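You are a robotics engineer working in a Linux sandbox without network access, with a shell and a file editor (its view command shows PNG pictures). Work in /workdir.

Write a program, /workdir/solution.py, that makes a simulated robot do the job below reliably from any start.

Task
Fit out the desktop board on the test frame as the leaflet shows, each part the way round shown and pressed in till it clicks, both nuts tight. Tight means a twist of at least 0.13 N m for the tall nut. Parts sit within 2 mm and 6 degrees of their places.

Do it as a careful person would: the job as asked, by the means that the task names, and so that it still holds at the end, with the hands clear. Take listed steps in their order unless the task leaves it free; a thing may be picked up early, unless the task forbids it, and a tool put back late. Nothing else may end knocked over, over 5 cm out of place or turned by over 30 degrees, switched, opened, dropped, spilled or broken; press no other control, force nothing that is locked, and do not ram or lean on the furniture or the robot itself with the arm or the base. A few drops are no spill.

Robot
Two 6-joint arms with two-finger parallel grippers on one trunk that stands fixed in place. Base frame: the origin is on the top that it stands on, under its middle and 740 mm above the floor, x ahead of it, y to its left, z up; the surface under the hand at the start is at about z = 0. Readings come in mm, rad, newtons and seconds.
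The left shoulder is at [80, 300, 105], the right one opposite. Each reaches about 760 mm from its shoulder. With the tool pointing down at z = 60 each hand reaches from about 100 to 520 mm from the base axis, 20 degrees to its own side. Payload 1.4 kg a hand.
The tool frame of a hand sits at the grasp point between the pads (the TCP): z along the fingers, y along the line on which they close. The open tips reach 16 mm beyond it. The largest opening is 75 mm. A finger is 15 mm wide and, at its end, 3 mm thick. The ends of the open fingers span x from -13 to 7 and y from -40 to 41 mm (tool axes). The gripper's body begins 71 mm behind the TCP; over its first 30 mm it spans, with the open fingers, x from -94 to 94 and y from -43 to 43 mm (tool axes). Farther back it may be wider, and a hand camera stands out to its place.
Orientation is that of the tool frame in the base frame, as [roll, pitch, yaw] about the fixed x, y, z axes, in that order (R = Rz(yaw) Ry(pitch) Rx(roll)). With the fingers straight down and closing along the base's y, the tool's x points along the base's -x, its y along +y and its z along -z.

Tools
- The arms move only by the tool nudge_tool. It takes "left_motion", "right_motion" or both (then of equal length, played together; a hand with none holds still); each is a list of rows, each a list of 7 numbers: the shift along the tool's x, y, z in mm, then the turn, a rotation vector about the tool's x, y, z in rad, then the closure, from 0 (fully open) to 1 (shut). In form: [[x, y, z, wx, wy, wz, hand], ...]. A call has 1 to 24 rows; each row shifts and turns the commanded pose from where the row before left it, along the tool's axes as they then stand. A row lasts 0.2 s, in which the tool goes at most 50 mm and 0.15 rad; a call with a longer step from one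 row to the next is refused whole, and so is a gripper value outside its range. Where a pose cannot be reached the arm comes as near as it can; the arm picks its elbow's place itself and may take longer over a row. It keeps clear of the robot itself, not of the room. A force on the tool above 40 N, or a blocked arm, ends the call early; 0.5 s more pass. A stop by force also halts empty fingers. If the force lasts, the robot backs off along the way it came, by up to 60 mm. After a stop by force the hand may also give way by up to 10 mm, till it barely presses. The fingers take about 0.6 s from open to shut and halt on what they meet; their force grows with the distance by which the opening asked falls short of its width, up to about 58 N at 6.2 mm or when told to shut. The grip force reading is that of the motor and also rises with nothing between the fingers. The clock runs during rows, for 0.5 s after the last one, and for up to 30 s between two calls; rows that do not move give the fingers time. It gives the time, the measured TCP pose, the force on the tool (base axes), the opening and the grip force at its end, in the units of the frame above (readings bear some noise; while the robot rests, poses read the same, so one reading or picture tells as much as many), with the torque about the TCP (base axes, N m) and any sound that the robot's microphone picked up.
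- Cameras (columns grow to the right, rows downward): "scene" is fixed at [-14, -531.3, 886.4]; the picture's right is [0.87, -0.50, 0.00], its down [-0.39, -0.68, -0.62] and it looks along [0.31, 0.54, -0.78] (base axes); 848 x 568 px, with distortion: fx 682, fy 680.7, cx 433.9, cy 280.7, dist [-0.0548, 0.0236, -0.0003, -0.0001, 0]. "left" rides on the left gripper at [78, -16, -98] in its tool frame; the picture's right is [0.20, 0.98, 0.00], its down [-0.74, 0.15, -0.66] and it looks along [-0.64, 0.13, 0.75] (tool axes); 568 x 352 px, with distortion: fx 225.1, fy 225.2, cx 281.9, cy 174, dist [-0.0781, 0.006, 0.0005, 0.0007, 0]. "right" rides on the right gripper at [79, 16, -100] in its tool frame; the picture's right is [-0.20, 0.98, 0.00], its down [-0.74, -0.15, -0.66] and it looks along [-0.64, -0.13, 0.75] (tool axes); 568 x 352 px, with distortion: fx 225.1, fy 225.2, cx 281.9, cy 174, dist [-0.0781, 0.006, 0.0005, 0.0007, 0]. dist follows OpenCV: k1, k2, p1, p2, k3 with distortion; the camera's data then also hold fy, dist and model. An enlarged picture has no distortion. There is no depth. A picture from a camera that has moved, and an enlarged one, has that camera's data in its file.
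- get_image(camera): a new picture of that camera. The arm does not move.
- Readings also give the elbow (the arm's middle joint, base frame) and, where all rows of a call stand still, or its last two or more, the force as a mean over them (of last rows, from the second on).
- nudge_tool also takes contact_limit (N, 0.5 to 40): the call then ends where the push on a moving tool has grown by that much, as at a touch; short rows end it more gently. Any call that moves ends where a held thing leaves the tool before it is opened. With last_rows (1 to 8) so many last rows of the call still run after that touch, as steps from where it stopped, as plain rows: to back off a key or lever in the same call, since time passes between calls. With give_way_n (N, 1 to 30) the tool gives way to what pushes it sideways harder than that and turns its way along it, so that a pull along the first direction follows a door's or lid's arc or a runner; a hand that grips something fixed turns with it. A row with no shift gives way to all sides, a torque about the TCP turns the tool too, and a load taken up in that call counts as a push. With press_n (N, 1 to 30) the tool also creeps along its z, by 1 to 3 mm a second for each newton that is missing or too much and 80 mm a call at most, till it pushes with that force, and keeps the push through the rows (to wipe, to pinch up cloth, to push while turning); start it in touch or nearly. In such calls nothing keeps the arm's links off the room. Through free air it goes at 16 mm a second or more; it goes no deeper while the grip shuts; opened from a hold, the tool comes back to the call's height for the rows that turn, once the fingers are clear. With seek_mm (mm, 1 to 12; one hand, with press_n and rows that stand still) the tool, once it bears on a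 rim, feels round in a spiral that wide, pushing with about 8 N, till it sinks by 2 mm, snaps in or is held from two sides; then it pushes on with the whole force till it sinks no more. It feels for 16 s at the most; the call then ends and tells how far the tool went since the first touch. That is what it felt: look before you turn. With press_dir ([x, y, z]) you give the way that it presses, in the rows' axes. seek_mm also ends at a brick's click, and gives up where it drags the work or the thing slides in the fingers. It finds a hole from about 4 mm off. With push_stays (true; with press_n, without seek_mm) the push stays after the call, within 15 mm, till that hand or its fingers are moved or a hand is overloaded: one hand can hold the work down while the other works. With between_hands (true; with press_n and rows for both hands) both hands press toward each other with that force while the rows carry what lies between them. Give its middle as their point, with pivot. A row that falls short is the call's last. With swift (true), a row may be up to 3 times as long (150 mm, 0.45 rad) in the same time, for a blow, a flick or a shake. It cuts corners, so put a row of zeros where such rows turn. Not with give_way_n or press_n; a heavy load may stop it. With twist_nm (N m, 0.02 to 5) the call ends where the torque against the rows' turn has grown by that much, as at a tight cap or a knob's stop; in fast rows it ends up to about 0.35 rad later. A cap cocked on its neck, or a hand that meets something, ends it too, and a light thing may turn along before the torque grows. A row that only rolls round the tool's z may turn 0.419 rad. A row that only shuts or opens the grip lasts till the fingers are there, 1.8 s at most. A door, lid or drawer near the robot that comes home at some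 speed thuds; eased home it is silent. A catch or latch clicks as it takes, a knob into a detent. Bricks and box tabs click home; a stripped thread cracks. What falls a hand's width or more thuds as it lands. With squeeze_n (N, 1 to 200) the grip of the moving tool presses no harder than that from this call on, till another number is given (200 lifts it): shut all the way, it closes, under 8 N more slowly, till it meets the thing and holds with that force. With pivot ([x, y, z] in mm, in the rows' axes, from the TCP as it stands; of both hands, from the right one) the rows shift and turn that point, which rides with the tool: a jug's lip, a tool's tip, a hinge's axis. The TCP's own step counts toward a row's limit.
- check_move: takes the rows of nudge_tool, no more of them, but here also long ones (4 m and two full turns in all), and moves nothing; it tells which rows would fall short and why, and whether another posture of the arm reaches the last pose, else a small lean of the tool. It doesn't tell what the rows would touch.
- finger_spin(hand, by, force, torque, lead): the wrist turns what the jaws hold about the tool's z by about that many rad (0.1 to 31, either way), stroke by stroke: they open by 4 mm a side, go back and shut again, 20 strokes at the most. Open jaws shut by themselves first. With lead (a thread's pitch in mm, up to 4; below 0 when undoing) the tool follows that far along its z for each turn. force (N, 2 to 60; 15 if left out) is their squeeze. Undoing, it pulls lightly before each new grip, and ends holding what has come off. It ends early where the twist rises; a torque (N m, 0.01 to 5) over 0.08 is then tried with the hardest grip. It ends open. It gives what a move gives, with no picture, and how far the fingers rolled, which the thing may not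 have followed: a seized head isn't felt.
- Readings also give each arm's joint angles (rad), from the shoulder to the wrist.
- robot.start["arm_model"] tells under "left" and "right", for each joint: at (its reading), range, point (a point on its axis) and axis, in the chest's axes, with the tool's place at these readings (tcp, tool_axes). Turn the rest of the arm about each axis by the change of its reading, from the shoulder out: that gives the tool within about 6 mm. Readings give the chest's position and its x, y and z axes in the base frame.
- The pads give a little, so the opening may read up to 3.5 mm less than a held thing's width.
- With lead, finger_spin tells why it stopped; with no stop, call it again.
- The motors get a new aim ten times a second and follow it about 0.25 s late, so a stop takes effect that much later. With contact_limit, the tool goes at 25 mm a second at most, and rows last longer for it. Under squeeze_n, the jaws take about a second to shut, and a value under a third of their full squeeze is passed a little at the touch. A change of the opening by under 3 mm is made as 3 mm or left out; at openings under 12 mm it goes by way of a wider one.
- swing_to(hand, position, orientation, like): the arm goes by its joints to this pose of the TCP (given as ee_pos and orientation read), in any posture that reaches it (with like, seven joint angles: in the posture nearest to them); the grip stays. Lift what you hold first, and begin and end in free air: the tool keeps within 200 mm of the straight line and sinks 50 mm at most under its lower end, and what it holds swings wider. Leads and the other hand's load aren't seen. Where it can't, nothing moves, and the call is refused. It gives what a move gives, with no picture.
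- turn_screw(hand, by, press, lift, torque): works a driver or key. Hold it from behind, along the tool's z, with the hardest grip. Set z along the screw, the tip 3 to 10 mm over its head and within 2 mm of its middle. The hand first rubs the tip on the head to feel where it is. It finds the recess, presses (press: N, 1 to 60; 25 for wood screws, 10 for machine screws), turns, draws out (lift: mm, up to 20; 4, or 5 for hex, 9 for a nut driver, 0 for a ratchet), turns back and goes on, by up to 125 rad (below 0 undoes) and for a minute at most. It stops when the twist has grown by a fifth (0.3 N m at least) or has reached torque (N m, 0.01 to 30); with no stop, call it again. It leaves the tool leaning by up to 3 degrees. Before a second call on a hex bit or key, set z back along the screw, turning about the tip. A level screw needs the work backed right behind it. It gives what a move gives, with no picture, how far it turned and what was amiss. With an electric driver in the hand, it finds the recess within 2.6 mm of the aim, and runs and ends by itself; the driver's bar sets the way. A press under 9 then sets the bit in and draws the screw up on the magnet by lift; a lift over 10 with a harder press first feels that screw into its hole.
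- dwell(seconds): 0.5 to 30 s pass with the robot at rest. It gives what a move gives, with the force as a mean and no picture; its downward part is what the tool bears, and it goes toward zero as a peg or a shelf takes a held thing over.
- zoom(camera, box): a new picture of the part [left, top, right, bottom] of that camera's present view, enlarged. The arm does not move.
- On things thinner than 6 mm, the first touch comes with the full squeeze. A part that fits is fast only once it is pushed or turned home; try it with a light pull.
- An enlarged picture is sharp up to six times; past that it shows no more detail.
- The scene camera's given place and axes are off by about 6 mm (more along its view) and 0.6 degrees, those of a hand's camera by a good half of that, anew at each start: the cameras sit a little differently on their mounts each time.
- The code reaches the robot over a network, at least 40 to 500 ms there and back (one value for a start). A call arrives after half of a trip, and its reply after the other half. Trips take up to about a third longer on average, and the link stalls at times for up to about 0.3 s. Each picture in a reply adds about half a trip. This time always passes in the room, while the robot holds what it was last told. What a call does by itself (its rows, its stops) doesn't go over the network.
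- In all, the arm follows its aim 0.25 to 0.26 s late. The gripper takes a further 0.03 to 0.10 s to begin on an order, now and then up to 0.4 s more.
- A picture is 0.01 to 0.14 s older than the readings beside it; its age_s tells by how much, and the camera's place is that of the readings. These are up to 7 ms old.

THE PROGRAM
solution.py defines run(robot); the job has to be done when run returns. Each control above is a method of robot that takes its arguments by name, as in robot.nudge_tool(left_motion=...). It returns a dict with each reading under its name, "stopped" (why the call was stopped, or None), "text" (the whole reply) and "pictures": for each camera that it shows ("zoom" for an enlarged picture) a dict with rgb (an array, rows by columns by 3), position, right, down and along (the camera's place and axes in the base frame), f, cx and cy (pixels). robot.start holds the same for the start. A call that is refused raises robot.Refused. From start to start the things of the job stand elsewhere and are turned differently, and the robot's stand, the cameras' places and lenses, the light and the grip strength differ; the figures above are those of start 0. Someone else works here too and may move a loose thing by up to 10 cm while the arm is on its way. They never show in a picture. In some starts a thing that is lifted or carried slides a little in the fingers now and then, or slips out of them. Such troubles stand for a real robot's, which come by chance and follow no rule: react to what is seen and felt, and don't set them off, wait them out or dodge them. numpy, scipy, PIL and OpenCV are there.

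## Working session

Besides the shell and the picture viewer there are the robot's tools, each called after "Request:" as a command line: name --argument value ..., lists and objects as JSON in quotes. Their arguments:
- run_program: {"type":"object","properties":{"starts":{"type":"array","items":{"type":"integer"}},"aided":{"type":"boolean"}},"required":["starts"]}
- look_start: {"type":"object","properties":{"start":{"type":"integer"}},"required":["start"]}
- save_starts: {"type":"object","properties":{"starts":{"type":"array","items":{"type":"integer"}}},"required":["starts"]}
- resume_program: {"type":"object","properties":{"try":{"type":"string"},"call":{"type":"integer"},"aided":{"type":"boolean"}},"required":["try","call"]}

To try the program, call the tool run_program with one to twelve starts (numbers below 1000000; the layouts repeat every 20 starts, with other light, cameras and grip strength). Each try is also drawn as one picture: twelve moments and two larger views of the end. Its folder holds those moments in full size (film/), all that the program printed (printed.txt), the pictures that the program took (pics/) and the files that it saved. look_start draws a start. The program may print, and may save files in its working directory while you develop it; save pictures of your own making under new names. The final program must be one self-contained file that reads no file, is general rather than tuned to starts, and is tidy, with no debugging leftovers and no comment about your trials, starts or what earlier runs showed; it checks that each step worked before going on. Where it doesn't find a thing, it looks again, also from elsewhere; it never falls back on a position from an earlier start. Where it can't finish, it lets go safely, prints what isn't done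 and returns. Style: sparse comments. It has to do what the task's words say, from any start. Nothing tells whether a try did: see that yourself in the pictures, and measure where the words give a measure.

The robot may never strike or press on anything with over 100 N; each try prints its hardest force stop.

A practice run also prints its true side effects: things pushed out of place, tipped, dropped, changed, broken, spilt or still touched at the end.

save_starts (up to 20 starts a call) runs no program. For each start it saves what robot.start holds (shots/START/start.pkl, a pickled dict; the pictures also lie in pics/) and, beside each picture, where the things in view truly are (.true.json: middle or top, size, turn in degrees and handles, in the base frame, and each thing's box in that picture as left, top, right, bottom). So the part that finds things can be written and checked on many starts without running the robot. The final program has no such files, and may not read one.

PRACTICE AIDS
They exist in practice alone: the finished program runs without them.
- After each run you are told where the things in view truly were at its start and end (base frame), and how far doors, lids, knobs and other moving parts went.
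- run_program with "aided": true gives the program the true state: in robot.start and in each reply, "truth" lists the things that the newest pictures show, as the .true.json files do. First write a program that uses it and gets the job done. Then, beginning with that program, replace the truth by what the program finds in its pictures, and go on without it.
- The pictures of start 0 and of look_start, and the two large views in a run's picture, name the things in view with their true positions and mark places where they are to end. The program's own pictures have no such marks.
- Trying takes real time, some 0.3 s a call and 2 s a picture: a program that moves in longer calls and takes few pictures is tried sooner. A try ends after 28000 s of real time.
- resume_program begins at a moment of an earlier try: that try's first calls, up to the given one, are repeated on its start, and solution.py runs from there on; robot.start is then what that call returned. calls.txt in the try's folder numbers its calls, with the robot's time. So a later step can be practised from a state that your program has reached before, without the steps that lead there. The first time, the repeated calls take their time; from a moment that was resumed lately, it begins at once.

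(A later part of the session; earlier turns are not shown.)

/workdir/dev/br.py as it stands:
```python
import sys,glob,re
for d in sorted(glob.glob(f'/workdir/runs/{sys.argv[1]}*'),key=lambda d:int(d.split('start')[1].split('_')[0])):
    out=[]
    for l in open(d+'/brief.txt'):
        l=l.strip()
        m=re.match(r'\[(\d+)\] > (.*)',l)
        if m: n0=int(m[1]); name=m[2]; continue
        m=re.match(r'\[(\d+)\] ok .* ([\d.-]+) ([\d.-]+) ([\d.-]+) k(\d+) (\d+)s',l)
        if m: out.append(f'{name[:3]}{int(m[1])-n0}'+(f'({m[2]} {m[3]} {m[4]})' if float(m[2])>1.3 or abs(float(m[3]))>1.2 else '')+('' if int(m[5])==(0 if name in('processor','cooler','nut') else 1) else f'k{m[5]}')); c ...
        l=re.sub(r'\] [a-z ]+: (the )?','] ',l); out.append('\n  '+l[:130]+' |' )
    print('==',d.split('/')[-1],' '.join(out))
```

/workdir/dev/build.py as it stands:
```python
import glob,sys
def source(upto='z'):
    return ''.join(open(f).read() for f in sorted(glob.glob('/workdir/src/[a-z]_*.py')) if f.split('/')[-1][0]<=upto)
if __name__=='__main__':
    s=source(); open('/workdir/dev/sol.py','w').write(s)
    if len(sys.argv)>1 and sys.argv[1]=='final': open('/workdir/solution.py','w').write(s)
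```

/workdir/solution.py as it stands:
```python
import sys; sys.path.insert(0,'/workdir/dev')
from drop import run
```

Request:
run_program --starts '[0,1,2,3,4,6]'

```text
start 0: the program ran to its end; ended at 1388 s after 664 calls; force stops 0; side effects: none; picture: runs/033_start0/film.png
truly, at the start (base frame, mm): desktop processor middle [260.0, 175.0, 18.0], turned -90.0 degrees; finned cooler middle [437.0, 224.0, 25.0], turned -105.0 degrees; tall nut middle [234.0, 278.0, 15.0], turned 146.0 degrees; tall nut middle [206.0, 213.0, 14.0], turned 144.0 degrees; cooler fan middle [417.0, 329.0, 16.0], turned 103.0 degrees; red memory stick middle [370.0, 250.0, 24.0], turned -90.0 degrees; red memory stick middle [320.0, 250.0, 24.0], turned -90.0 degrees; graphics card middle [298.0, -214.0, 18.0], turned -90.0 degrees; red test card middle [413.0, -250.0, 36.0], turned -90.0 degrees; power module middle [439.0, -353.0, 14.0], turned -85.0 degrees; beeper middle [387.0, -282.0, 14.0], turned -78.0 degrees; yellow boot stick middle [285.0, -315.0, 32.0], turned -90.0 degrees; rumpled work t-shirt middle [592.0, -207.0, 44.0], its own corners (two of the hem, then the upper outer ends) [[498.0, -215.0, 3.0], [602.0, -189.0, 2.0], [511.0, -336.0, 12.0], [523.0, -148.0, 1.0]], the middle of its top edge [702.0, -239.0, 5.0], 12% lying open; desktop leaflet middle [625.0, 147.0, 133.0], turned -89.0 degrees; folded work t-shirt middle [394.0, -589.0, 29.0], turned -89.0 degrees; folded work t-shirt middle [411.0, -584.0, 9.0], turned -91.0 degrees
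truly, at the end (base frame, mm): finned cooler middle [363.0, -19.0, 55.0], turned -90.0 degrees; tall nut middle [364.0, -59.0, 67.0], turned -80.0 degrees; tall nut middle [206.0, 213.0, 13.0], turned 149.0 degrees; cooler fan middle [417.0, 329.0, 16.0], turned 103.0 degrees; red memory stick middle [311.0, -25.0, 48.0], turned -90.0 degrees; red memory stick middle [320.0, 250.0, 24.0], turned -90.0 degrees; graphics card middle [362.0, 59.0, 66.0], turned -90.0 degrees; red test card middle [413.0, -250.0, 36.0], turned -90.0 degrees; power module middle [439.0, -353.0, 14.0], turned -85.0 degrees; beeper middle [349.0, 55.0, 36.0], turned -91.0 degrees; yellow boot stick middle [285.0, -315.0, 32.0], turned -90.0 degrees; folded work t-shirt middle [394.0, -589.0, 29.0], turned -89.0 degrees; folded work t-shirt middle [411.0, -584.0, 9.0], turned -91.0 degrees; rumpled work t-shirt middle [592.0, -207.0, 44.0], its own corners (two of the hem, then the upper outer ends) [[498.0, -215.0, 3.0], [602.0, -189.0, 2.0], [511.0, -336.0, 12.0], [523.0, -148.0, 1.0]], the middle of its top edge [702.0, -239.0, 5.0], 12% lying open; desktop leaflet middle [625.0, 147.0, 133.0], turned -89.0 degrees
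calls 664

start 1: the program ran to its end; ended at 1125 s after 711 calls; force stops 1, the hardest at 40 N; side effects: none; picture: runs/033_start1/film.png
truly, at the start (base frame, mm): desktop processor middle [260.0, 75.0, 18.0], turned -90.0 degrees; finned cooler middle [440.0, 100.0, 25.0], turned -90.0 degrees; tall nut middle [220.0, 311.0, 7.0], turned -54.0 degrees; tall nut middle [188.0, 219.0, 7.0], turned 172.0 degrees; cooler fan middle [444.0, 190.0, 16.0], turned -177.0 degrees; red memory stick middle [370.0, 150.0, 24.0], turned -90.0 degrees; red memory stick middle [320.0, 150.0, 24.0], turned -90.0 degrees; graphics card middle [209.0, -41.0, 16.0], turned -80.0 degrees; red test card middle [413.0, -350.0, 36.0], turned -90.0 degrees; power module middle [190.0, -359.0, 11.0], turned -180.0 degrees; beeper middle [317.0, -293.0, 14.0], turned 85.0 degrees; yellow boot stick middle [285.0, -415.0, 32.0], turned -90.0 degrees; rumpled work t-shirt middle [592.0, -307.0, 44.0], its own corners (two of the hem, then the upper outer ends) [[498.0, -315.0, 3.0], [602.0, -289.0, 2.0], [511.0, -436.0, 12.0], [523.0, -248.0, 1.0]], the middle of its top edge [702.0, -339.0, 5.0], 12% lying open; test frame middle [355.0, -100.0, 29.0], turned -90.0 degrees; green work board middle [345.0, -100.0, 11.0], turned -90.0 degrees; desktop leaflet middle [625.0, 140.0, 133.0], turned -87.0 degrees
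truly, at the end (base frame, mm): finned cooler middle [364.0, -120.0, 55.0], turned -90.0 degrees; tall nut middle [220.0, 311.0, 7.0], turned -54.0 degrees; tall nut middle [188.0, 219.0, 7.0], turned 172.0 degrees; cooler fan middle [444.0, 189.0, 16.0], turned -177.0 degrees; red memory stick middle [309.0, -125.0, 48.0], turned -90.0 degrees; red memory stick middle [285.0, -125.0, 49.0], turned -90.0 degrees; graphics card middle [209.0, -42.0, 16.0], turned -80.0 degrees; red test card middle [391.0, -12.0, 60.0], turned -90.0 degrees; power module middle [189.0, -360.0, 10.0], turned -180.0 degrees; beeper middle [317.0, -293.0, 14.0], turned 85.0 degrees; yellow boot stick middle [423.0, -139.0, 57.0], turned 91.0 degrees; folded work t-shirt middle [394.0, -689.0, 29.0], turned -89.0 degrees; rumpled work t-shirt middle [592.0, -307.0, 44.0], its own corners (two of the hem, then the upper outer ends) [[498.0, -315.0, 3.0], [602.0, -289.0, 2.0], [511.0, -436.0, 12.0], [523.0, -248.0, 1.0]], the middle of its top edge [702.0, -339.0, 5.0], 12% lying open; folded work t-shirt middle [411.0, -684.0, 9.0], turned -91.0 degrees; test frame middle [355.0, -101.0, 29.0], turned -90.0 degrees; green work board middle [345.0, -101.0, 11.0], turned -90.0 degrees
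calls 711

start 2: the program ran to its end; ended at 1816 s after 835 calls; force stops 0; side effects: none; picture: runs/033_start2/film.png
truly, at the start (base frame, mm): desktop processor middle [260.0, 75.0, 18.0], turned -90.0 degrees; finned cooler middle [448.0, 117.0, 25.0], turned 152.0 degrees; tall nut middle [229.0, 280.0, 13.0], turned 157.0 degrees; tall nut middle [199.0, 205.0, 12.0], turned -168.0 degrees; cooler fan middle [440.0, 215.0, 16.0], turned -90.0 degrees; red memory stick middle [370.0, 150.0, 24.0], turned -90.0 degrees; red memory stick middle [320.0, 150.0, 24.0], turned -90.0 degrees; graphics card middle [252.0, -286.0, 16.0], turned -179.0 degrees; red test card middle [413.0, -350.0, 36.0], turned -90.0 degrees; power module middle [202.0, -447.0, 13.0], turned 180.0 degrees; beeper middle [452.0, -382.0, 14.0], turned 36.0 degrees; yellow boot stick middle [285.0, -415.0, 32.0], turned -90.0 degrees; rumpled work t-shirt middle [592.0, -307.0, 44.0], its own corners (two of the hem, then the upper outer ends) [[498.0, -315.0, 3.0], [602.0, -289.0, 2.0], [511.0, -436.0, 12.0], [523.0, -248.0, 1.0]], the middle of its top edge [702.0, -339.0, 5.0], 12% lying open; test frame middle [355.0, -100.0, 29.0], turned -90.0 degrees; green work board middle [345.0, -100.0, 11.0], turned -90.0 degrees; desktop leaflet middle [631.0, 71.0, 133.0], turned -91.0 degrees
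truly, at the end (base frame, mm): finned cooler middle [363.0, -118.0, 55.0], turned -90.0 degrees; tall nut middle [229.0, 281.0, 13.0], turned 156.0 degrees; tall nut middle [198.0, 207.0, 12.0], turned 129.0 degrees; cooler fan middle [462.0, -314.0, 33.0], turned -13.0 degrees; red memory stick middle [370.0, 150.0, 24.0], turned -90.0 degrees; red memory stick middle [320.0, 150.0, 24.0], turned -90.0 degrees; graphics card middle [345.0, -449.0, 16.0], turned -90.0 degrees; red test card middle [413.0, -350.0, 36.0], turned -90.0 degrees; power module middle [527.0, -221.0, 19.0], turned -87.0 degrees; beeper middle [452.0, -382.0, 14.0], turned 36.0 degrees; yellow boot stick middle [285.0, -415.0, 32.0], turned -90.0 degrees; folded work t-shirt middle [394.0, -689.0, 29.0], turned -89.0 degrees; rumpled work t-shirt middle [592.0, -306.0, 41.0], its own corners (two of the hem, then the upper outer ends) [[498.0, -315.0, 3.0], [603.0, -288.0, 2.0], [513.0, -438.0, 12.0], [523.0, -249.0, 1.0]], the middle of its top edge [703.0, -340.0, 5.0], 12% lying open; folded work t-shirt middle [411.0, -684.0, 9.0], turned -91.0 degrees; test frame middle [355.0, -100.0, 29.0], turned -90.0 degrees; green work board middle [345.0, -100.0, 11.0], turned -90.0 degrees
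calls 835

start 3: the program ran to its end; ended at 990 s after 576 calls; force stops 0; side effects: none; picture: runs/033_start3/film.png
truly, at the start (base frame, mm): desktop processor middle [260.0, 275.0, 18.0], turned -90.0 degrees; finned cooler middle [420.0, 296.0, 25.0], turned 87.0 degrees; tall nut middle [312.0, 501.0, 7.0], turned -47.0 degrees; tall nut middle [192.0, 244.0, 7.0], turned 166.0 degrees; cooler fan middle [467.0, 447.0, 16.0], turned 92.0 degrees; red memory stick middle [370.0, 350.0, 24.0], turned -90.0 degrees; red memory stick middle [320.0, 350.0, 24.0], turned -90.0 degrees; graphics card middle [221.0, -97.0, 15.0], turned -85.0 degrees; red test card middle [413.0, -150.0, 36.0], turned -90.0 degrees; power module middle [205.0, -200.0, 14.0], turned 173.0 degrees; beeper middle [197.0, 75.0, 10.0], turned -149.0 degrees; yellow boot stick middle [285.0, -215.0, 32.0], turned -90.0 degrees; desktop leaflet middle [614.0, 296.0, 133.0], turned -90.0 degrees; folded work t-shirt middle [394.0, -489.0, 29.0], turned -89.0 degrees; folded work t-shirt middle [411.0, -484.0, 9.0], turned -91.0 degrees; test frame middle [355.0, 100.0, 29.0], turned -90.0 degrees
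truly, at the end (base frame, mm): finned cooler middle [363.0, 82.0, 55.0], turned 90.0 degrees; tall nut middle [312.0, 501.0, 7.0], turned -47.0 degrees; tall nut middle [192.0, 244.0, 7.0], turned 166.0 degrees; cooler fan middle [467.0, 447.0, 16.0], turned 92.0 degrees; red memory stick middle [309.0, 76.0, 48.0], turned -90.0 degrees; red memory stick middle [320.0, 350.0, 24.0], turned -90.0 degrees; graphics card middle [362.0, 160.0, 66.0], turned -90.0 degrees; red test card middle [342.0, 130.0, 53.0], turned -119.0 degrees; power module middle [385.0, 10.0, 51.0], turned -90.0 degrees; beeper middle [178.0, 36.0, 6.0], turned -115.0 degrees; folded work t-shirt middle [394.0, -489.0, 29.0], turned -89.0 degrees; folded work t-shirt middle [411.0, -484.0, 9.0], turned -91.0 degrees; desktop leaflet middle [614.0, 296.0, 133.0], turned -90.0 degrees; test frame middle [355.0, 100.0, 29.0], turned -90.0 degrees; green work board middle [345.0, 100.0, 11.0], turned -90.0 degrees
calls 576

start 4: the program ran to its end; ended at 1095 s after 674 calls; force stops 1, the hardest at 40 N; side effects: none; picture: runs/033_start4/film.png
truly, at the start (base frame, mm): finned cooler middle [390.0, 150.0, 25.0], turned -90.0 degrees; tall nut middle [127.0, 165.0, 7.0], turned 141.0 degrees; tall nut middle [174.0, 231.0, 15.0], turned 96.0 degrees; cooler fan middle [390.0, 265.0, 16.0], turned -90.0 degrees; red memory stick middle [320.0, 200.0, 24.0], turned -90.0 degrees; red memory stick middle [270.0, 200.0, 24.0], turned -90.0 degrees; graphics card middle [174.0, -274.0, 16.0], turned -96.0 degrees; red test card middle [363.0, -300.0, 36.0], turned -90.0 degrees; power module middle [270.0, -361.0, 14.0], turned 18.0 degrees; beeper middle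 [325.0, -414.0, 14.0], turned -78.0 degrees; yellow boot stick middle [235.0, -365.0, 32.0], turned -90.0 degrees; rumpled work t-shirt middle [542.0, -257.0, 44.0], its own corners (two of the hem, then the upper outer ends) [[448.0, -265.0, 3.0], [552.0, -239.0, 2.0], [461.0, -386.0, 12.0], [473.0, -198.0, 1.0]], the middle of its top edge [652.0, -289.0, 5.0], 12% lying open; desktop leaflet middle [554.0, 165.0, 133.0], turned -92.0 degrees; test frame middle [305.0, -50.0, 29.0], turned -90.0 degrees; green work board middle [295.0, -50.0, 11.0], turned -90.0 degrees; folded work t-shirt middle [361.0, -634.0, 9.0], turned -91.0 degrees
truly, at the end (base frame, mm): finned cooler middle [314.0, -68.0, 55.0], turned -90.0 degrees; tall nut middle [313.0, -108.0, 67.0], turned -4.0 degrees; tall nut middle [174.0, 231.0, 15.0], turned 96.0 degrees; cooler fan middle [390.0, 265.0, 16.0], turned -90.0 degrees; red memory stick middle [259.0, -74.0, 49.0], turned -90.0 degrees; red memory stick middle [270.0, 200.0, 24.0], turned -90.0 degrees; graphics card middle [174.0, -274.0, 16.0], turned -96.0 degrees; red test card middle [363.0, -300.0, 36.0], turned -90.0 degrees; power module middle [270.0, -361.0, 14.0], turned 17.0 degrees; beeper middle [373.0, -25.0, 44.0], turned 90.0 degrees; yellow boot stick middle [373.0, -89.0, 57.0], turned -89.0 degrees; folded work t-shirt middle [344.0, -639.0, 29.0], turned -89.0 degrees; folded work t-shirt middle [361.0, -634.0, 9.0], turned -91.0 degrees; rumpled work t-shirt middle [542.0, -257.0, 44.0], its own corners (two of the hem, then the upper outer ends) [[448.0, -265.0, 3.0], [552.0, -239.0, 2.0], [461.0, -386.0, 12.0], [473.0, -198.0, 1.0]], the middle of its top edge [652.0, -289.0, 5.0], 12% lying open;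 desktop leaflet middle [554.0, 165.0, 133.0], turned -92.0 degrees; test frame middle [305.0, -50.0, 29.0], turned -90.0 degrees
calls 674

start 6: the program ran to its end; ended at 1626 s after 776 calls; force stops 0; side effects: none; picture: runs/033_start6/film.png
truly, at the start (base frame, mm): desktop processor middle [260.0, 75.0, 18.0], turned -90.0 degrees; finned cooler middle [456.0, 120.0, 25.0], turned 51.0 degrees; tall nut middle [223.0, -44.0, 15.0], turned -129.0 degrees; tall nut middle [232.0, 277.0, 14.0], turned 91.0 degrees; cooler fan middle [457.0, 246.0, 16.0], turned -180.0 degrees; red memory stick middle [370.0, 150.0, 24.0], turned -90.0 degrees; red memory stick middle [320.0, 150.0, 24.0], turned -90.0 degrees; graphics card middle [294.0, -296.0, 15.0], turned 1.0 degrees; red test card middle [413.0, -350.0, 36.0], turned -90.0 degrees; power module middle [217.0, -415.0, 14.0], turned 148.0 degrees; beeper middle [223.0, -491.0, 6.0], turned 28.0 degrees; yellow boot stick middle [285.0, -415.0, 32.0], turned -90.0 degrees; rumpled work t-shirt middle [592.0, -307.0, 44.0], its own corners (two of the hem, then the upper outer ends) [[498.0, -315.0, 3.0], [602.0, -289.0, 2.0], [511.0, -436.0, 12.0], [523.0, -248.0, 1.0]], the middle of its top edge [702.0, -339.0, 5.0], 12% lying open; test frame middle [355.0, -100.0, 29.0], turned -90.0 degrees; green work board middle [345.0, -100.0, 11.0], turned -90.0 degrees; desktop leaflet middle [632.0, 71.0, 133.0], turned -92.0 degrees
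truly, at the end (base frame, mm): finned cooler middle [363.0, -118.0, 55.0], turned -91.0 degrees; tall nut middle [223.0, -44.0, 15.0], turned -129.0 degrees; tall nut middle [363.0, -158.0, 67.0], turned 126.0 degrees; cooler fan middle [363.0, -118.0, 76.0], turned 179.0 degrees; red memory stick middle [310.0, -124.0, 48.0], turned -90.0 degrees; red memory stick middle [320.0, 150.0, 24.0], turned -90.0 degrees; graphics card middle [362.0, -40.0, 66.0], turned -90.0 degrees; red test card middle [392.0, -11.0, 60.0], turned -90.0 degrees; power module middle [217.0, -415.0, 14.0], turned 149.0 degrees; beeper middle [223.0, -491.0, 6.0], turned 28.0 degrees; yellow boot stick middle [285.0, -415.0, 32.0], turned -90.0 degrees; folded work t-shirt middle [394.0, -689.0, 29.0], turned -89.0 degrees; rumpled work t-shirt middle [592.0, -307.0, 44.0], its own corners (two of the hem, then the upper outer ends) [[498.0, -315.0, 3.0], [602.0, -289.0, 2.0], [511.0, -436.0, 12.0], [523.0, -248.0, 1.0]], the middle of its top edge [702.0, -339.0, 5.0], 12% lying open; folded work t-shirt middle [411.0, -684.0, 9.0], turned -91.0 degrees; test frame middle [355.0, -100.0, 29.0], turned -90.0 degrees; green work board middle [345.0, -100.0, 11.0], turned -90.0 degrees
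calls 776
```

```bash
cd /workdir; python3 dev/build.py final; python3 dev/br.py 033; for s in 0 1 2 3 4 6; do echo == $s; grep -E "DROP|spot |inspect|FAILED" runs/033_start$s/log.txt | awk '/DROP/{f=1} f' | cut -c1-120 | head -44; done
```

```text
== 033_start0 pro77 coo86 mem96(0.6 1.5 1.2) 
  [349] DROP graphics card (-15 -57 113) | 
  [349] let go | gra118 
  [467] DROP beeper (3 -8 81) | 
  [467] let go | 
  [491] fingers do not shut on the beeper | 
  [520] fingers do not shut on the beeper | 
  [525] FAILED the beeper could not be fitted | 
  [556] DROP nut (-26 37 94) | 
  [556] let go | 
  [584] nut has slipped out of the fingers | nut135(0.2 4.0 0.2)
== 033_start1 pro53 coo60 mem143 
  [331] DROP memory stick (-2 53 94) | 
  [331] let go | mem175(0.3 2.2 0.7) 
  [505] DROP test card (-34 44 102) | 
  [505] let go | tes91 
  [597] DROP boot stick (-9 3 95) | 
  [597] let go | boo127
== 033_start2 
  [75] DROP processor (41 37 82) | 
  [75] let go | pro137 
  [212] DROP cooler (-49 -55 109) | 
  [212] let go | coo78 
  [297] DROP fan (-42 22 92) | 
  [297] let go | 
  [460] fan does not enter its socket | 
  [467] fan has slipped out of the fingers | 
  [471] FAILED the fan could not be fitted | 
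  [517] DROP power module (35 -29 95) | 
  [517] let go | 
  [698] power module is not to be found | 
  [830] power module is not to be found | 
  [834] FAILED the power module could not be fitted |
== 033_start3 pro52 coo50 mem118 
  [311] DROP power module (-8 22 94) | 
  [311] let go | pow112 
  [423] DROP graphics card (-26 -45 105) | 
  [423] let go | gra103 
  [540] DROP test card (-23 31 99) | 
  [540] let go | 
  [567] no hand can pick the test card up | 
  [573] no hand can pick the test card up | 
  [575] FAILED the test card could not be fitted |
== 033_start4 pro43 coo60 
  [193] DROP nut (20 -21 92) | 
  [193] let go | nut109(0.1 3.6 0.3) 
  [287] DROP memory stick (-31 -48 112) | 
  [287] let go | 
  [306] memory stick is not where it was | mem171(0.3 1.6 0.3) 
  [458] DROP boot stick (-46 -23 95) | 
  [458] let go | boo95 
  [567] DROP beeper (48 33 84) | 
  [567] let go | bee134
== 033_start6 pro43 coo50 fan57 
  [239] DROP graphics card (-10 35 109) | 
  [239] let go | gra104 
  [343] DROP nut (25 3 96) | 
  [343] let go | nut114(0.0 4.0 0.1) 
  [442] DROP test card (-30 -58 99) | 
  [442] let go | tes101(1.4 -0.3 1.1) 
  [544] DROP memory stick (-37 -23 99) | 
  [544] let go | mem247(0.4 1.3 3.8)
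== 0
[349 659s] ## DROP graphics card (-15 -57 113)
[360 683s] spot grap(19 -97 11)+3 12s
[364 701s] inspect graphics card e0.85 c0.42 t0.71 at (18.4 -96.9 12.6) z (0.10 -0.93 -0.35) 0.7s
[442 830s] inspect beeper e0.74 c0.55 t0.74 at (20.8 -285.6 -15.6) z (0.98 0.20 -0.00) 2.0s
[467 877s] ## DROP beeper (3 -8 81)
[479 904s] spot beep(2 54 7)+6 22s
[484 937s] inspect beeper e0.74 c0.51 t0.74 at (2.9 58.2 5.8) z (-1.00 -0.05 -0.01) 2.2s
[499 970s] inspect beeper e0.63 c0.50 t0.63 at (3.2 55.5 7.6) z (-1.00 0.03 -0.06) 8.8s
[508 999s] spot beep(4 56 6)+6 21s
[512 1028s] inspect beeper e0.70 c0.50 t0.70 at (4.7 56.9 7.2) z (-1.00 0.04 -0.08) 2.5s
[525 1066s] ## FAILED the beeper could not be fitted
[530 1077s] inspect nut e0.87 c0.63 t0.80 at (-112.6 299.8 -17.0) z (-0.36 -0.93 0.10) 0.7s
[556 1132s] ## DROP nut (-26 37 94)
[567 1155s] spot nut(-22 38 1)+6 21s
[571 1185s] inspect nut e0.89 c0.56 t0.82 at (-17.5 36.1 3.4) z (-0.42 0.03 0.91) 2.5s
[599 1264s] spot nut(-184 75 -24)+6 21s
[603 1293s] inspect nut e0.88 c0.65 t0.81 at (-184.2 75.3 -24.8) z (0.46 0.88 0.10) 0.4s
== 1
[331 479s] ## DROP memory stick (-2 53 94)
[342 501s] spot memo(39 119 3)+6 17s
[347 527s] inspect memory stick e0.73 c0.57 t0.73 at (39.3 118.8 2.9) z (-0.90 -0.41 0.17) 1.1s
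[494 757s] inspect test card e0.88 c0.59 t0.88 at (60.2 -245.1 -19.8) z (-0.01 -0.09 1.00) 0.9s
[505 772s] ## DROP test card (-34 44 102)
[517 799s] spot test(-20 24 25)+6 18s
[521 823s] inspect test card e0.69 c0.65 t0.69 at (-18.8 21.7 28.3) z (1.00 0.00 -0.01) 0.7s
[586 913s] inspect boot stick e0.77 c0.81 t0.77 at (-69.6 -316.1 -20.7) z (0.00 0.01 1.00) 1.0s
[597 928s] ## DROP boot stick (-9 3 95)
[610 955s] spot boot(-19 -5 43)+6 19s
[614 981s] inspect boot stick e0.68 c0.82 t0.68 at (-18.6 -6.6 43.1) z (-0.99 -0.05 -0.16) 0.9s
== 2
[75 166s] ## DROP processor (41 37 82)
[88 196s] spot proc(33 28 7)+6 22s
[92 226s] inspect processor e0.76 c0.82 t0.76 at (32.6 28.5 7.9) z (0.02 -0.05 1.00) 0.9s
[200 351s] inspect cooler e0.85 c0.63 t0.85 at (92.9 217.0 -21.3) z (-0.00 -0.00 1.00) 0.9s
[212 373s] ## DROP cooler (-49 -55 109)
[224 399s] spot cool(-29 -42 7)+6 18s
[228 423s] inspect cooler e0.84 c0.71 t0.84 at (-28.0 -42.3 8.3) z (-0.01 -0.01 1.00) 1.1s
[285 514s] inspect fan e0.92 c0.69 t0.92 at (84.9 314.9 -21.3) z (-0.00 -0.00 1.00) 0.7s
[297 537s] ## DROP fan (-42 22 92)
[308 562s] spot fan(-50 6 32)+3 20s
[312 590s] inspect fan e0.76 c0.81 t0.76 at (-50.6 7.1 32.8) z (-0.18 -0.98 0.00) 0.8s
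[471 844s] ## FAILED the fan could not be fitted
[476 853s] inspect power module e0.87 c0.69 t0.87 at (-172.0 -350.4 -22.8) z (0.91 0.25 0.32) 0.6s
[517 931s] ## DROP power module (35 -29 95)
[530 961s] spot powe(16 68 3)+6 15s
[534 984s] inspect power module e0.32 c0.19 t0.12 at (9.5 72.0 -1.4) z (0.34 -0.25 0.91) 3.1s
[538 994s] inspect power module e0.53 c0.20 t0.22 at (9.2 68.4 0.7) z (0.01 -0.29 0.96) 3.3s
[542 1002s] inspect power module e0.41 c0.41 t0.25 at (188.6 -118.8 -8.4) z (-0.99 -0.07 -0.07) 2.8s
[546 1014s] inspect power module e0.50 c0.20 t0.20 at (-2.3 60.5 -4.1) z (0.12 0.31 0.94) 4.0s
[550 1023s] inspect power module e0.49 c0.36 t0.29 at (-2.3 72.1 -10.1) z (-0.26 -0.21 0.94) 7.9s
[554 1035s] inspect power module e0.42 c0.24 t0.20 at (23.7 71.6 1.6) z (0.20 -0.35 0.91) 3.6s
[558 1046s] inspect power module e0.43 c0.17 t0.14 at (2.7 62.8 -5.5) z (-0.06 0.25 0.97) 4.3s
[618 1168s] spot nut(-137 313 -20)+6 nut(-113 399 -19)+6 fan(121 -209 -9)+3 memo(12 250 -21)+4 memo(-33 250 -21)+1 powe(
[623 1210s] inspect power module e0.40 c0.33 t0.26 at (72.9 103.7 -12.4) z (0.00 1.00 -0.07) 6.9s
[627 1225s] inspect power module e0.35 c0.26 t0.17 at (51.3 104.4 -17.6) z (-0.01 0.97 0.25) 3.1s
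[632 1237s] inspect power module e0.28 c0.34 t0.14 at (186.7 -120.8 -11.5) z (-1.00 -0.04 -0.09) 2.6s
[642 1264s] spot poweNone+0 9s
[647 1283s] inspect graphics card e0.87 c0.68 t0.87 at (-94.5 -219.0 -20.5) z (-0.22 0.97 0.00) 0.5s
[670 1330s] spot powe(18 -117 5)+6 8s
[674 1346s] inspect power module e0.48 c0.39 t0.38 at (25.1 -109.2 16.9) z (0.02 0.98 -0.21) 7.1s
[678 1361s] inspect power module e0.53 c0.31 t0.33 at (29.6 -85.9 4.9) z (-0.01 -0.80 0.60) 8.6s
[682 1376s] inspect power module e0.65 c0.49 t0.45 at (28.8 -95.4 14.2) z (0.01 0.63 -0.78) 7.2s
[686 1393s] inspect power module e0.22 c0.21 t0.05 at (23.8 -22.4 179.8) z (-0.83 -0.31 -0.46) 4.0s
[690 1405s] inspect power module e0.26 c0.26 t0.07 at (-105.1 -329.1 193.0) z (-0.16 0.92 -0.36) 3.1s
[694 1415s] inspect power module e0.50 c0.36 t0.32 at (-99.3 -41.0 -13.1) z (0.93 -0.00 0.38) 7.1s
[698 1430s] inspect power module e0.26 c0.14 t0.04 at (-104.8 -291.5 226.2) z (0.59 0.62 -0.51) 3.2s
[710 1462s] spot powe(114 59 168)+5 10s
[715 1484s] inspect power module e0.42 c0.23 t0.09 at (115.5 64.6 167.9) z (0.42 0.01 0.91) 3.3s
[719 1492s] inspect power module e0.27 c0.20 t0.05 at (9.8 -4.1 219.4) z (-0.62 0.62 0.47) 2.6s
[723 1501s] inspect power module e0.34 c0.17 t0.06 at (-38.6 -126.0 194.3) z (0.47 0.34 -0.81) 3.1s
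[727 1509s] inspect power module e0.26 c0.22 t0.06 at (1.4 -182.4 222.9) z (-0.04 0.99 -0.10) 3.6s
[731 1520s] inspect power module e0.28 c0.24 t0.13 at (-12.8 53.5 -1.3) z (-0.31 0.08 0.95) 4.1s
[736 1534s] inspect power module e0.53 c0.56 t0.39 at (188.4 -118.8 -8.2) z (-1.00 -0.03 -0.03) 7.4s
[796 1657s] spot nut(-137 313 -21)+6 nut(46 -89 10)+6 fan(115 -212 2)+3 memo(12 250 -22)+4 memo(-32 251 -22)+2 powe(184 
== 3
[311 465s] ## DROP power module (-8 22 94)
[322 484s] spot powe(12 30 15)+6 17s
[326 507s] inspect power module e0.86 c0.69 t0.86 at (12.0 31.1 16.8) z (-0.66 0.75 -0.04) 0.9s
[397 611s] inspect graphics card e0.89 c0.68 t0.89 at (-154.6 -170.2 -20.8) z (0.58 -0.82 0.00) 1.1s
[423 654s] ## DROP graphics card (-26 -45 105)
[434 675s] spot grap(-109 -81 -1)+6 19s
[438 698s] inspect graphics card e0.87 c0.75 t0.87 at (-107.8 -80.2 0.4) z (-0.59 -0.80 -0.14) 0.8s
[500 797s] inspect test card e0.80 c0.56 t0.80 at (60.3 -244.8 -21.2) z (-0.00 -0.09 1.00) 0.8s
[540 868s] ## DROP test card (-23 31 99)
[551 887s] spot test(7 13 32)+3 18s
[555 912s] inspect test card e0.68 c0.63 t0.68 at (6.9 14.2 32.6) z (-0.74 0.64 -0.20) 11.2s
[559 929s] inspect test card e0.62 c0.50 t0.62 at (-36.6 55.2 17.1) z (0.74 -0.64 0.21) 11.6s
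[563 945s] inspect test card e0.42 c0.52 t0.42 at (7.9 43.3 12.4) z (-0.62 -0.45 0.65) 12.1s
[567 962s] inspect test card e0.28 c0.51 t0.28 at (-7.7 7.0 63.6) z (-0.47 0.69 -0.55) 12.6s
[573 983s] inspect test card e0.69 c0.64 t0.69 at (6.4 13.8 32.7) z (-0.74 0.64 -0.21) 1.6s
[575 986s] ## FAILED the test card could not be fitted
== 4
[193 276s] ## DROP nut (20 -21 92)
[206 302s] spot nut(-27 -82 4)+6 21s
[210 328s] inspect nut e0.82 c0.72 t0.76 at (-27.9 -82.0 5.4) z (0.98 0.20 0.10) 0.8s
[276 424s] inspect memory stick e0.83 c0.69 t0.83 at (13.5 250.8 -22.6) z (0.06 0.00 1.00) 1.0s
[287 441s] ## DROP memory stick (-31 -48 112)
[298 465s] spot memo(-41 -93 15)+2 12s
[302 483s] inspect memory stick e0.74 c0.50 t0.74 at (-41.1 -93.4 15.0) z (1.00 0.01 0.00) 0.9s
[314 512s] inspect memory stick e0.34 c0.37 t0.25 at (-37.2 -105.5 13.6) z (0.96 0.27 -0.05) 3.8s
[322 531s] spot memo(-36 -101 4)+3 12s
[326 548s] inspect memory stick e0.70 c0.58 t0.70 at (-35.1 -101.5 3.5) z (0.96 0.27 0.05) 0.7s
[446 712s] inspect boot stick e0.78 c0.84 t0.78 at (-71.1 -315.5 -21.2) z (0.01 0.01 1.00) 0.9s
[458 734s] ## DROP boot stick (-46 -23 95)
[471 765s] spot boot(-122 -75 -18)+6 18s
[475 790s] inspect boot stick e0.63 c0.74 t0.63 at (-122.7 -74.9 -17.8) z (-0.15 0.99 -0.02) 7.5s
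[479 803s] inspect boot stick e0.74 c0.76 t0.74 at (-122.5 -75.4 -18.7) z (-0.15 0.99 -0.02) 7.8s
[542 896s] inspect beeper e0.86 c0.46 t0.80 at (30.2 -360.9 -14.8) z (-0.98 -0.20 0.01) 1.3s
[567 934s] ## DROP beeper (48 33 84)
[579 960s] spot beep(49 36 6)+5 20s
[583 987s] inspect beeper e0.84 c0.59 t0.84 at (49.4 35.4 6.4) z (-0.07 -1.00 -0.00) 1.6s
== 6
[239 458s] ## DROP graphics card (-10 35 109)
[251 488s] spot grap(-13 60 10)+6 19s
[255 514s] inspect graphics card e0.75 c0.68 t0.75 at (-12.1 59.3 10.6) z (0.07 -0.77 0.63) 0.8s
[317 620s] inspect nut e0.92 c0.63 t0.85 at (-122.5 357.9 -8.8) z (-0.02 0.97 -0.26) 2.6s
[343 676s] ## DROP nut (25 3 96)
[356 706s] spot nut(36 20 8)+6 25s
[360 741s] inspect nut e0.89 c0.70 t0.82 at (36.4 20.0 6.4) z (0.77 0.63 0.11) 1.0s
[431 875s] inspect test card e0.91 c0.66 t0.91 at (59.2 -244.7 -19.9) z (0.00 -0.09 1.00) 1.3s
[442 896s] ## DROP test card (-30 -58 99)
[455 926s] spot test(-94 -130 -5)+4 15s
[459 951s] inspect test card e0.69 c0.56 t0.69 at (-92.9 -130.7 -4.7) z (0.91 0.40 0.13) 0.8s
[533 1091s] inspect memory stick e0.70 c0.71 t0.70 at (14.8 250.1 -21.2) z (0.03 -0.00 1.00) 1.2s
[544 1114s] ## DROP memory stick (-37 -23 99)
[556 1143s] spot memo(-36 -14 14)+6 15s
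[560 1165s] inspect memory stick e0.64 c0.49 t0.63 at (-34.9 -14.1 15.4) z (-0.99 0.13 0.07) 9.2s
[564 1180s] inspect memory stick e0.64 c0.50 t0.64 at (-35.6 -13.3 14.9) z (-0.99 0.13 0.07) 7.9s
[568 1193s] inspect memory stick e0.52 c0.48 t0.50 at (-40.3 -15.5 20.7) z (-0.99 0.14 -0.02) 8.4s
[573 1212s] inspect memory stick e0.46 c0.17 t0.15 at (-26.8 251.0 7.8) z (1.00 -0.01 0.04) 3.1s
[578 1226s] inspect memory stick e0.64 c0.55 t0.64 at (-35.4 -13.6 13.6) z (-0.99 0.13 0.08) 10.4s
[582 1242s] inspect memory stick e0.54 c0.48 t0.52 at (-36.0 -13.9 13.5) z (-0.99 0.13 0.10) 9.9s
[586 1260s] inspect memory stick e0.50 c0.44 t0.44 at (-36.6 -14.6 15.9) z (-0.99 0.14 0.09) 9.9s
```

```bash
cd /workdir; python3 dev/lg.py 033_start2 297 472 | cut -c1-170 | head -120
```

```text
297 l jaws 69.9 | ## DROP fan (-42 22 92) | ## fan: let go | -- withdraw  | -- look_near fan | spot fan(-50 6 32)+3
312 inspect fan e0.76 c0.81 t0.76 at (-50.6 7.1 32.8) z (-0.18 -0.98 0.00)
312 plan fan ['r tip(-2 0 7) z(-0.5 0.0 -0.9) w50']
312 -- grasp fan | r jaws 56.6 | e0.74 a0.82 c0.5 | e0.75 a0.78 c0.5 | r jaws 49.7 G10 | r jaws 49.1 G54 | e0.70 c0.5
322 plan fan ['r tip(-2 0 6) z(-0.5 -0.0 -0.9) w50']
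322 -- hover fan
324 e0.71 a0.00 c0.57 seat(-1.0 1.4 31.2 2.7 -0.4 0.2)
329 e0.64 a0.85 c0.63 seat(-1.1 -0.2 27.5 0.4 -0.2 0.2)
334 e0.71 a0.84 c0.66 seat(-0.4 0.3 8.9 -2.5 0.4 -0.3)
339 e0.68 a0.83 c0.64 seat(-0.9 -1.1 5.1 -1.1 -0.3 0.0)
344 e0.73 a0.84 c0.65 seat(-0.0 -0.4 6.9 0.1 0.1 0.2)
345 r 7 P6} tip (8.2 -13.0 45.9) F (0 -1 6) open 49.1 G54  
349 e0.67 a0.84 c0.66 seat(0.9 1.7 0.9 1.8 -0.2 0.1)
350 r 8 P9, 'seek_mm': 2.5} tip (9.2 -15.8 46.5) F (-1 -1 9) open 49.1 G54  {'the right tool went since the first touch': [-0.3, -1.5, 0.5]}
354 e0.71 a0.83 c0.67 seat(0.4 1.7 1.9 5.8 -0.3 1.0)
359 e0.72 a0.84 c0.65 seat(0.3 0.5 2.3 5.0 0.1 1.5)
364 e0.69 a0.83 c0.66 seat(2.0 -5.6 2.5 -2.1 -0.3 -0.3)
369 e0.71 a0.85 c0.67 seat(1.2 -4.1 2.6 -1.6 -0.3 -0.1)
374 e0.68 a0.83 c0.65 seat(-1.6 0.1 3.8 -0.5 0.5 0.0)
379 e0.71 a0.84 c0.65 seat(0.0 0.4 6.0 -0.3 -0.1 0.0)
380 r 7 P6} tip (7.9 -12.1 45.8) F (0 -2 6) open 49.1 G53  
384 e0.67 a0.84 c0.64 seat(0.9 1.8 0.9 1.0 -0.2 -0.1)
385 r 8 P9, 'seek_mm': 2.5} tip (10.4 -18.1 46.0) F (-0 -2 9) open 49.1 G54  {'the right tool went since the first touch': [-0.1, -2.4, 0.0]}
389 e0.72 a0.85 c0.66 seat(1.1 0.5 1.4 4.8 -0.4 -0.0)
394 e0.71 a0.85 c0.66 seat(0.9 -1.1 2.3 4.1 -0.2 0.6)
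399 e0.65 a0.85 c0.66 seat(1.9 -8.9 2.6 -2.7 0.0 -0.5)
404 e0.65 a0.84 c0.66 seat(0.3 -3.1 2.8 -1.6 -0.3 -0.2)
409 e0.68 a0.83 c0.65 seat(-2.0 -0.1 4.5 -0.3 0.4 -0.0)
414 e0.71 a0.84 c0.65 seat(0.1 1.0 7.2 -0.0 0.2 -0.1)
415 r 7 P6} tip (7.6 -12.4 45.8) F (-1 -2 6) open 49.1 G53  
419 e0.68 a0.84 c0.66 seat(0.6 1.8 1.0 1.4 0.1 -0.2)
420 r 8 P9, 'seek_mm': 2.5} tip (7.7 -15.8 46.4) F (-0 -2 9) open 49.1 G53  {'the right tool went since the first touch': [-1.7, -1.5, 0.3]}
424 e0.70 a0.84 c0.65 seat(-0.8 1.5 1.7 5.0 -0.8 0.2)
429 e0.71 a0.84 c0.67 seat(-0.8 -0.4 1.9 4.2 -0.7 0.3)
434 e0.67 a0.84 c0.66 seat(-2.9 -6.3 2.6 -2.8 0.3 0.0)
439 e0.71 a0.84 c0.66 seat(0.9 -2.3 2.8 -1.4 -0.0 0.1)
444 e0.70 a0.83 c0.65 seat(-1.9 0.4 4.6 -0.1 0.3 0.2)
449 e0.70 a0.83 c0.64 seat(-0.8 0.7 8.1 -0.1 -0.0 -0.2)
450 r 7 P6} tip (7.7 -12.4 46.0) F (-1 -3 6) open 49.1 G54  
454 e0.67 a0.83 c0.67 seat(0.4 1.8 0.9 1.2 -0.1 -0.4)
455 r 8 P9, 'seek_mm': 2.5} tip (8.5 -15.9 45.9) F (-0 -2 9) open 49.1 G54  {'the right tool went since the first touch': [-0.4, -1.6, 0.2]}
459 e0.71 a0.84 c0.65 seat(0.1 1.5 1.5 5.0 -0.4 0.2)
460 ## fan: the fan does not enter its socket
460 -- withdraw  | e0.74 c0.5
464 plan fan ['r tip(0 3 7) z(-0.0 0.5 -0.9) w50']
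464 -- hover fan
467 ## fan: the fan has slipped out of the fingers
467 -- withdraw  | r jaws 10.0
471 ## FAILED the fan could not be fitted
471 -- withdraw  | ## > power module
```

```bash
cd /workdir; python3 dev/lg.py 033_start2 228 298 | cut -c1-170 | tail -22; ls runs/033_start2/fits | awk -F_ '$1>=280 && $1<=350' | tr '\n' ' '; cp runs/033_start2/fits/0349_fan.jpg /tmp/a.jpg; python3 -c "
import cv2; a=cv2.imread('/tmp/a.jpg'); print(a.shape); w=a.shape[1]//2
import numpy as np; cv2.imwrite('/tmp/a.png',cv2.resize(np.vstack([a[:,:w],a[:,w:2*w]]),None,fx=1.4,fy=1.4))"
```

```text
228 plan cooler ['r tip(0 0 16) z(0.0 0.0 -1.0) w54']
228 -- grasp cooler | r jaws 70.5 | e0.84 a0.88 c0.7 | e0.85 a0.88 c0.7 | r jaws 54.0 G11 | r jaws 53.6 G54 | e0.80 c0.6
238 plan cooler ['r tip(0 -0 14) z(0.0 0.0 -1.0) w54']
238 -- hover cooler
240 e0.81 a0.00 c0.67 seat(0.2 0.1 34.0 2.5 0.3 -0.6)
245 e0.79 a0.86 c0.70 seat(0.2 -0.1 32.7 2.2 0.4 -0.7)
250 e0.83 a0.86 c0.72 seat(-0.3 2.0 14.9 0.5 -0.1 0.4)
255 e0.84 a0.85 c0.71 seat(-0.7 1.2 14.9 0.1 0.2 0.3)
260 e0.84 a0.86 c0.71 seat(0.6 0.4 14.3 -0.4 -0.2 -0.2)
261 r 11 P6} tip (8.0 -19.1 23.9) F (1 0 4) open 53.6 G52  
265 e0.81 a0.87 c0.69 seat(0.1 -0.0 0.2 -0.3 -0.2 -0.1)
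266 r 8 P14} tip (8.3 -20.6 23.6) F (3 3 13) open 53.6 G53  
267 r 6 P1} tip (8.4 -20.3 24.7) F (-3 -2 2) open 53.6 G52  
267 -- let_go cooler | r jaws 69.5
273 e0.83 a0.87 c0.71 seat(-0.1 -0.4 0.1 0.1 0.0 -0.1)
273 ## ok cooler 0.5 0.2 0.1 k0 | ## > fan | -- stands cooler
280 e0.80 a0.86 c0.68 seat(-0.1 -0.6 0.2 -0.0 -0.0 -0.0)
285 inspect fan e0.92 c0.69 t0.92 at (84.9 314.9 -21.3) z (-0.00 -0.00 1.00)
285 plan fan ['l tip(0 -2 7) z(0.0 -0.5 -0.9) w50']
285 -- grasp fan | l jaws 65.5 | e0.83 a0.83 c0.5 | e0.76 a0.82 c0.4 | l jaws 49.7 G12 | l jaws 49.0 G54 | e0.72 c0.5
295 plan fan ['l tip(-0 -4 5) z(0.0 -0.5 -0.9) w50']
297 l jaws 69.9 | ## DROP fan (-42 22 92) | ## fan: let go | -- withdraw 
0280_cool.jpg 0285_ifan.jpg 0288_fan.jpg 0290_fan.jpg 0295_fan.jpg 0312_ifan.jpg 0315_fan.jpg 0317_fan.jpg 0322_fan.jpg 0324_fan.jpg 0329_fan.jpg 0334_fan.jpg 0339_fan.jpg 0344_fan.jpg 0349_fan.jpg (264, 1704, 3)
```

View /tmp/a.png

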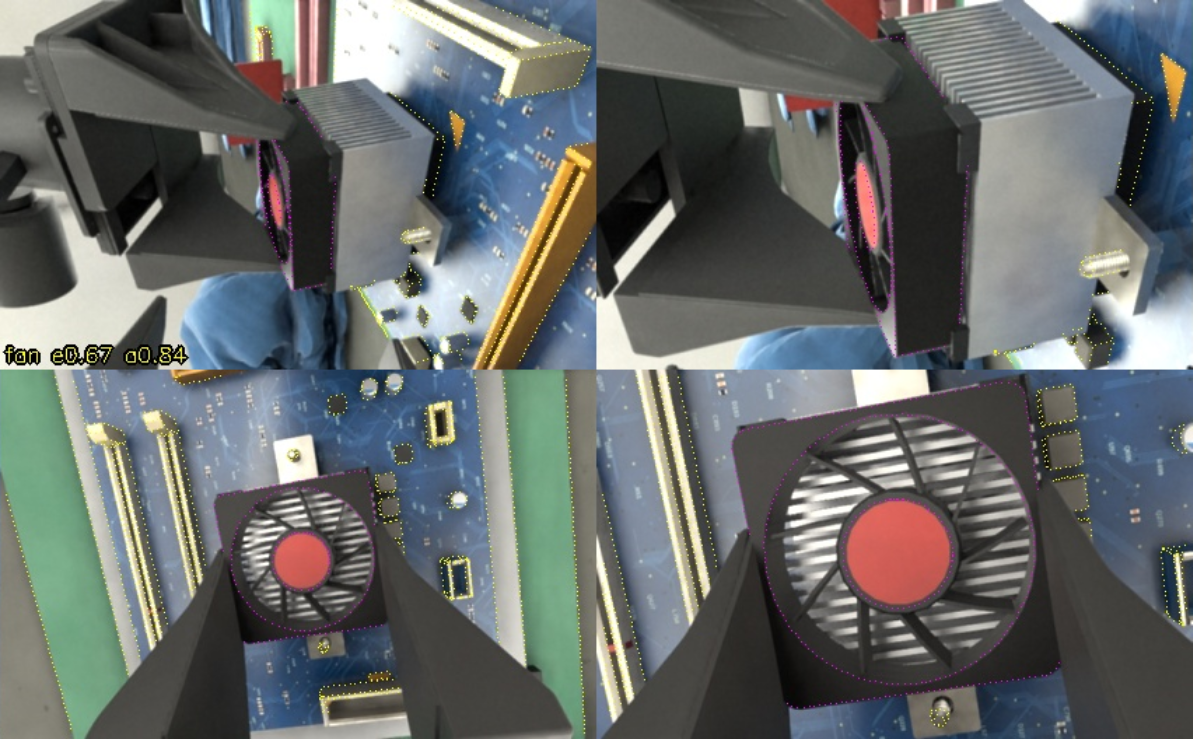

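```bash
cd /workdir; python3 dev/lg.py 033_start3 551 576 | cut -c1-170; python3 dev/lg.py 033_start0 484 526 | cut -c1-200; python3 -c "
import cv2,glob,numpy as np
fs=['runs/033_start3/fits/0555_itest.jpg','runs/033_start0/fits/0484_ibeep.jpg',sorted(glob.glob('runs/033_start0/fits/04[89]*_beep.jpg'))[1],'runs/033_start2/fits/0736_ipowe.jpg']
ims=[cv2.imread(f) for f in fs]; ims=[np.hstack([a,np.zeros((264,852-a.shape[1],3),np.uint8)]) if a.shape[1]<852 else a[:,:852] for a in ims]
cv2.imwrite('/tmp/a.png',cv2.resize(np.vstack(ims),None,fx=1.15,fy=1.15))"
```

```text
551 spot test(7 13 32)+3
555 inspect test card e0.68 c0.63 t0.68 at (6.9 14.2 32.6) z (-0.74 0.64 -0.20)
559 inspect test card e0.62 c0.50 t0.62 at (-36.6 55.2 17.1) z (0.74 -0.64 0.21)
563 inspect test card e0.42 c0.52 t0.42 at (7.9 43.3 12.4) z (-0.62 -0.45 0.65)
567 inspect test card e0.28 c0.51 t0.28 at (-7.7 7.0 63.6) z (-0.47 0.69 -0.55)
567 plan test card None | -- move_aside test card | -- move_aside test card
567 ## test card: no hand can pick the test card up
567 -- withdraw 
573 inspect test card e0.69 c0.64 t0.69 at (6.4 13.8 32.7) z (-0.74 0.64 -0.21)
573 plan test card None | -- move_aside test card | -- move_aside test card
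573 ## test card: no hand can pick the test card up
573 -- withdraw 
575 ## FAILED the test card could not be fitted
575 -- withdraw  | -- withdraw 

484 inspect beeper e0.74 c0.51 t0.74 at (2.9 58.2 5.8) z (-1.00 -0.05 -0.01)
484 plan beeper None | -- move_aside beeper | -- move_aside beeper | -- grasp beeper | l jaws 28.4 | e0.52 a0.65 c0.4 | e0.52 a0.60 c0.4 | l jaws 19.1 G58
491 ## beeper: the fingers do not shut on the beeper
491 -- withdraw  | l jaws 29.0
499 inspect beeper e0.63 c0.50 t0.63 at (3.2 55.5 7.6) z (-1.00 0.03 -0.06)
499 -- look_near beeper | spot beep(4 56 6)+6
512 inspect beeper e0.70 c0.50 t0.70 at (4.7 56.9 7.2) z (-1.00 0.04 -0.08)
512 plan beeper None | -- move_aside beeper | -- move_aside beeper | -- grasp beeper | r jaws 22.1 | e0.65 a0.57 c0.6 | e0.70 a0.52 c0.6 | r jaws 18.8 G58
520 ## beeper: the fingers do not shut on the beeper
520 -- withdraw  | r jaws 28.4
525 ## FAILED the beeper could not be fitted
525 -- withdraw  | ## > nut
```

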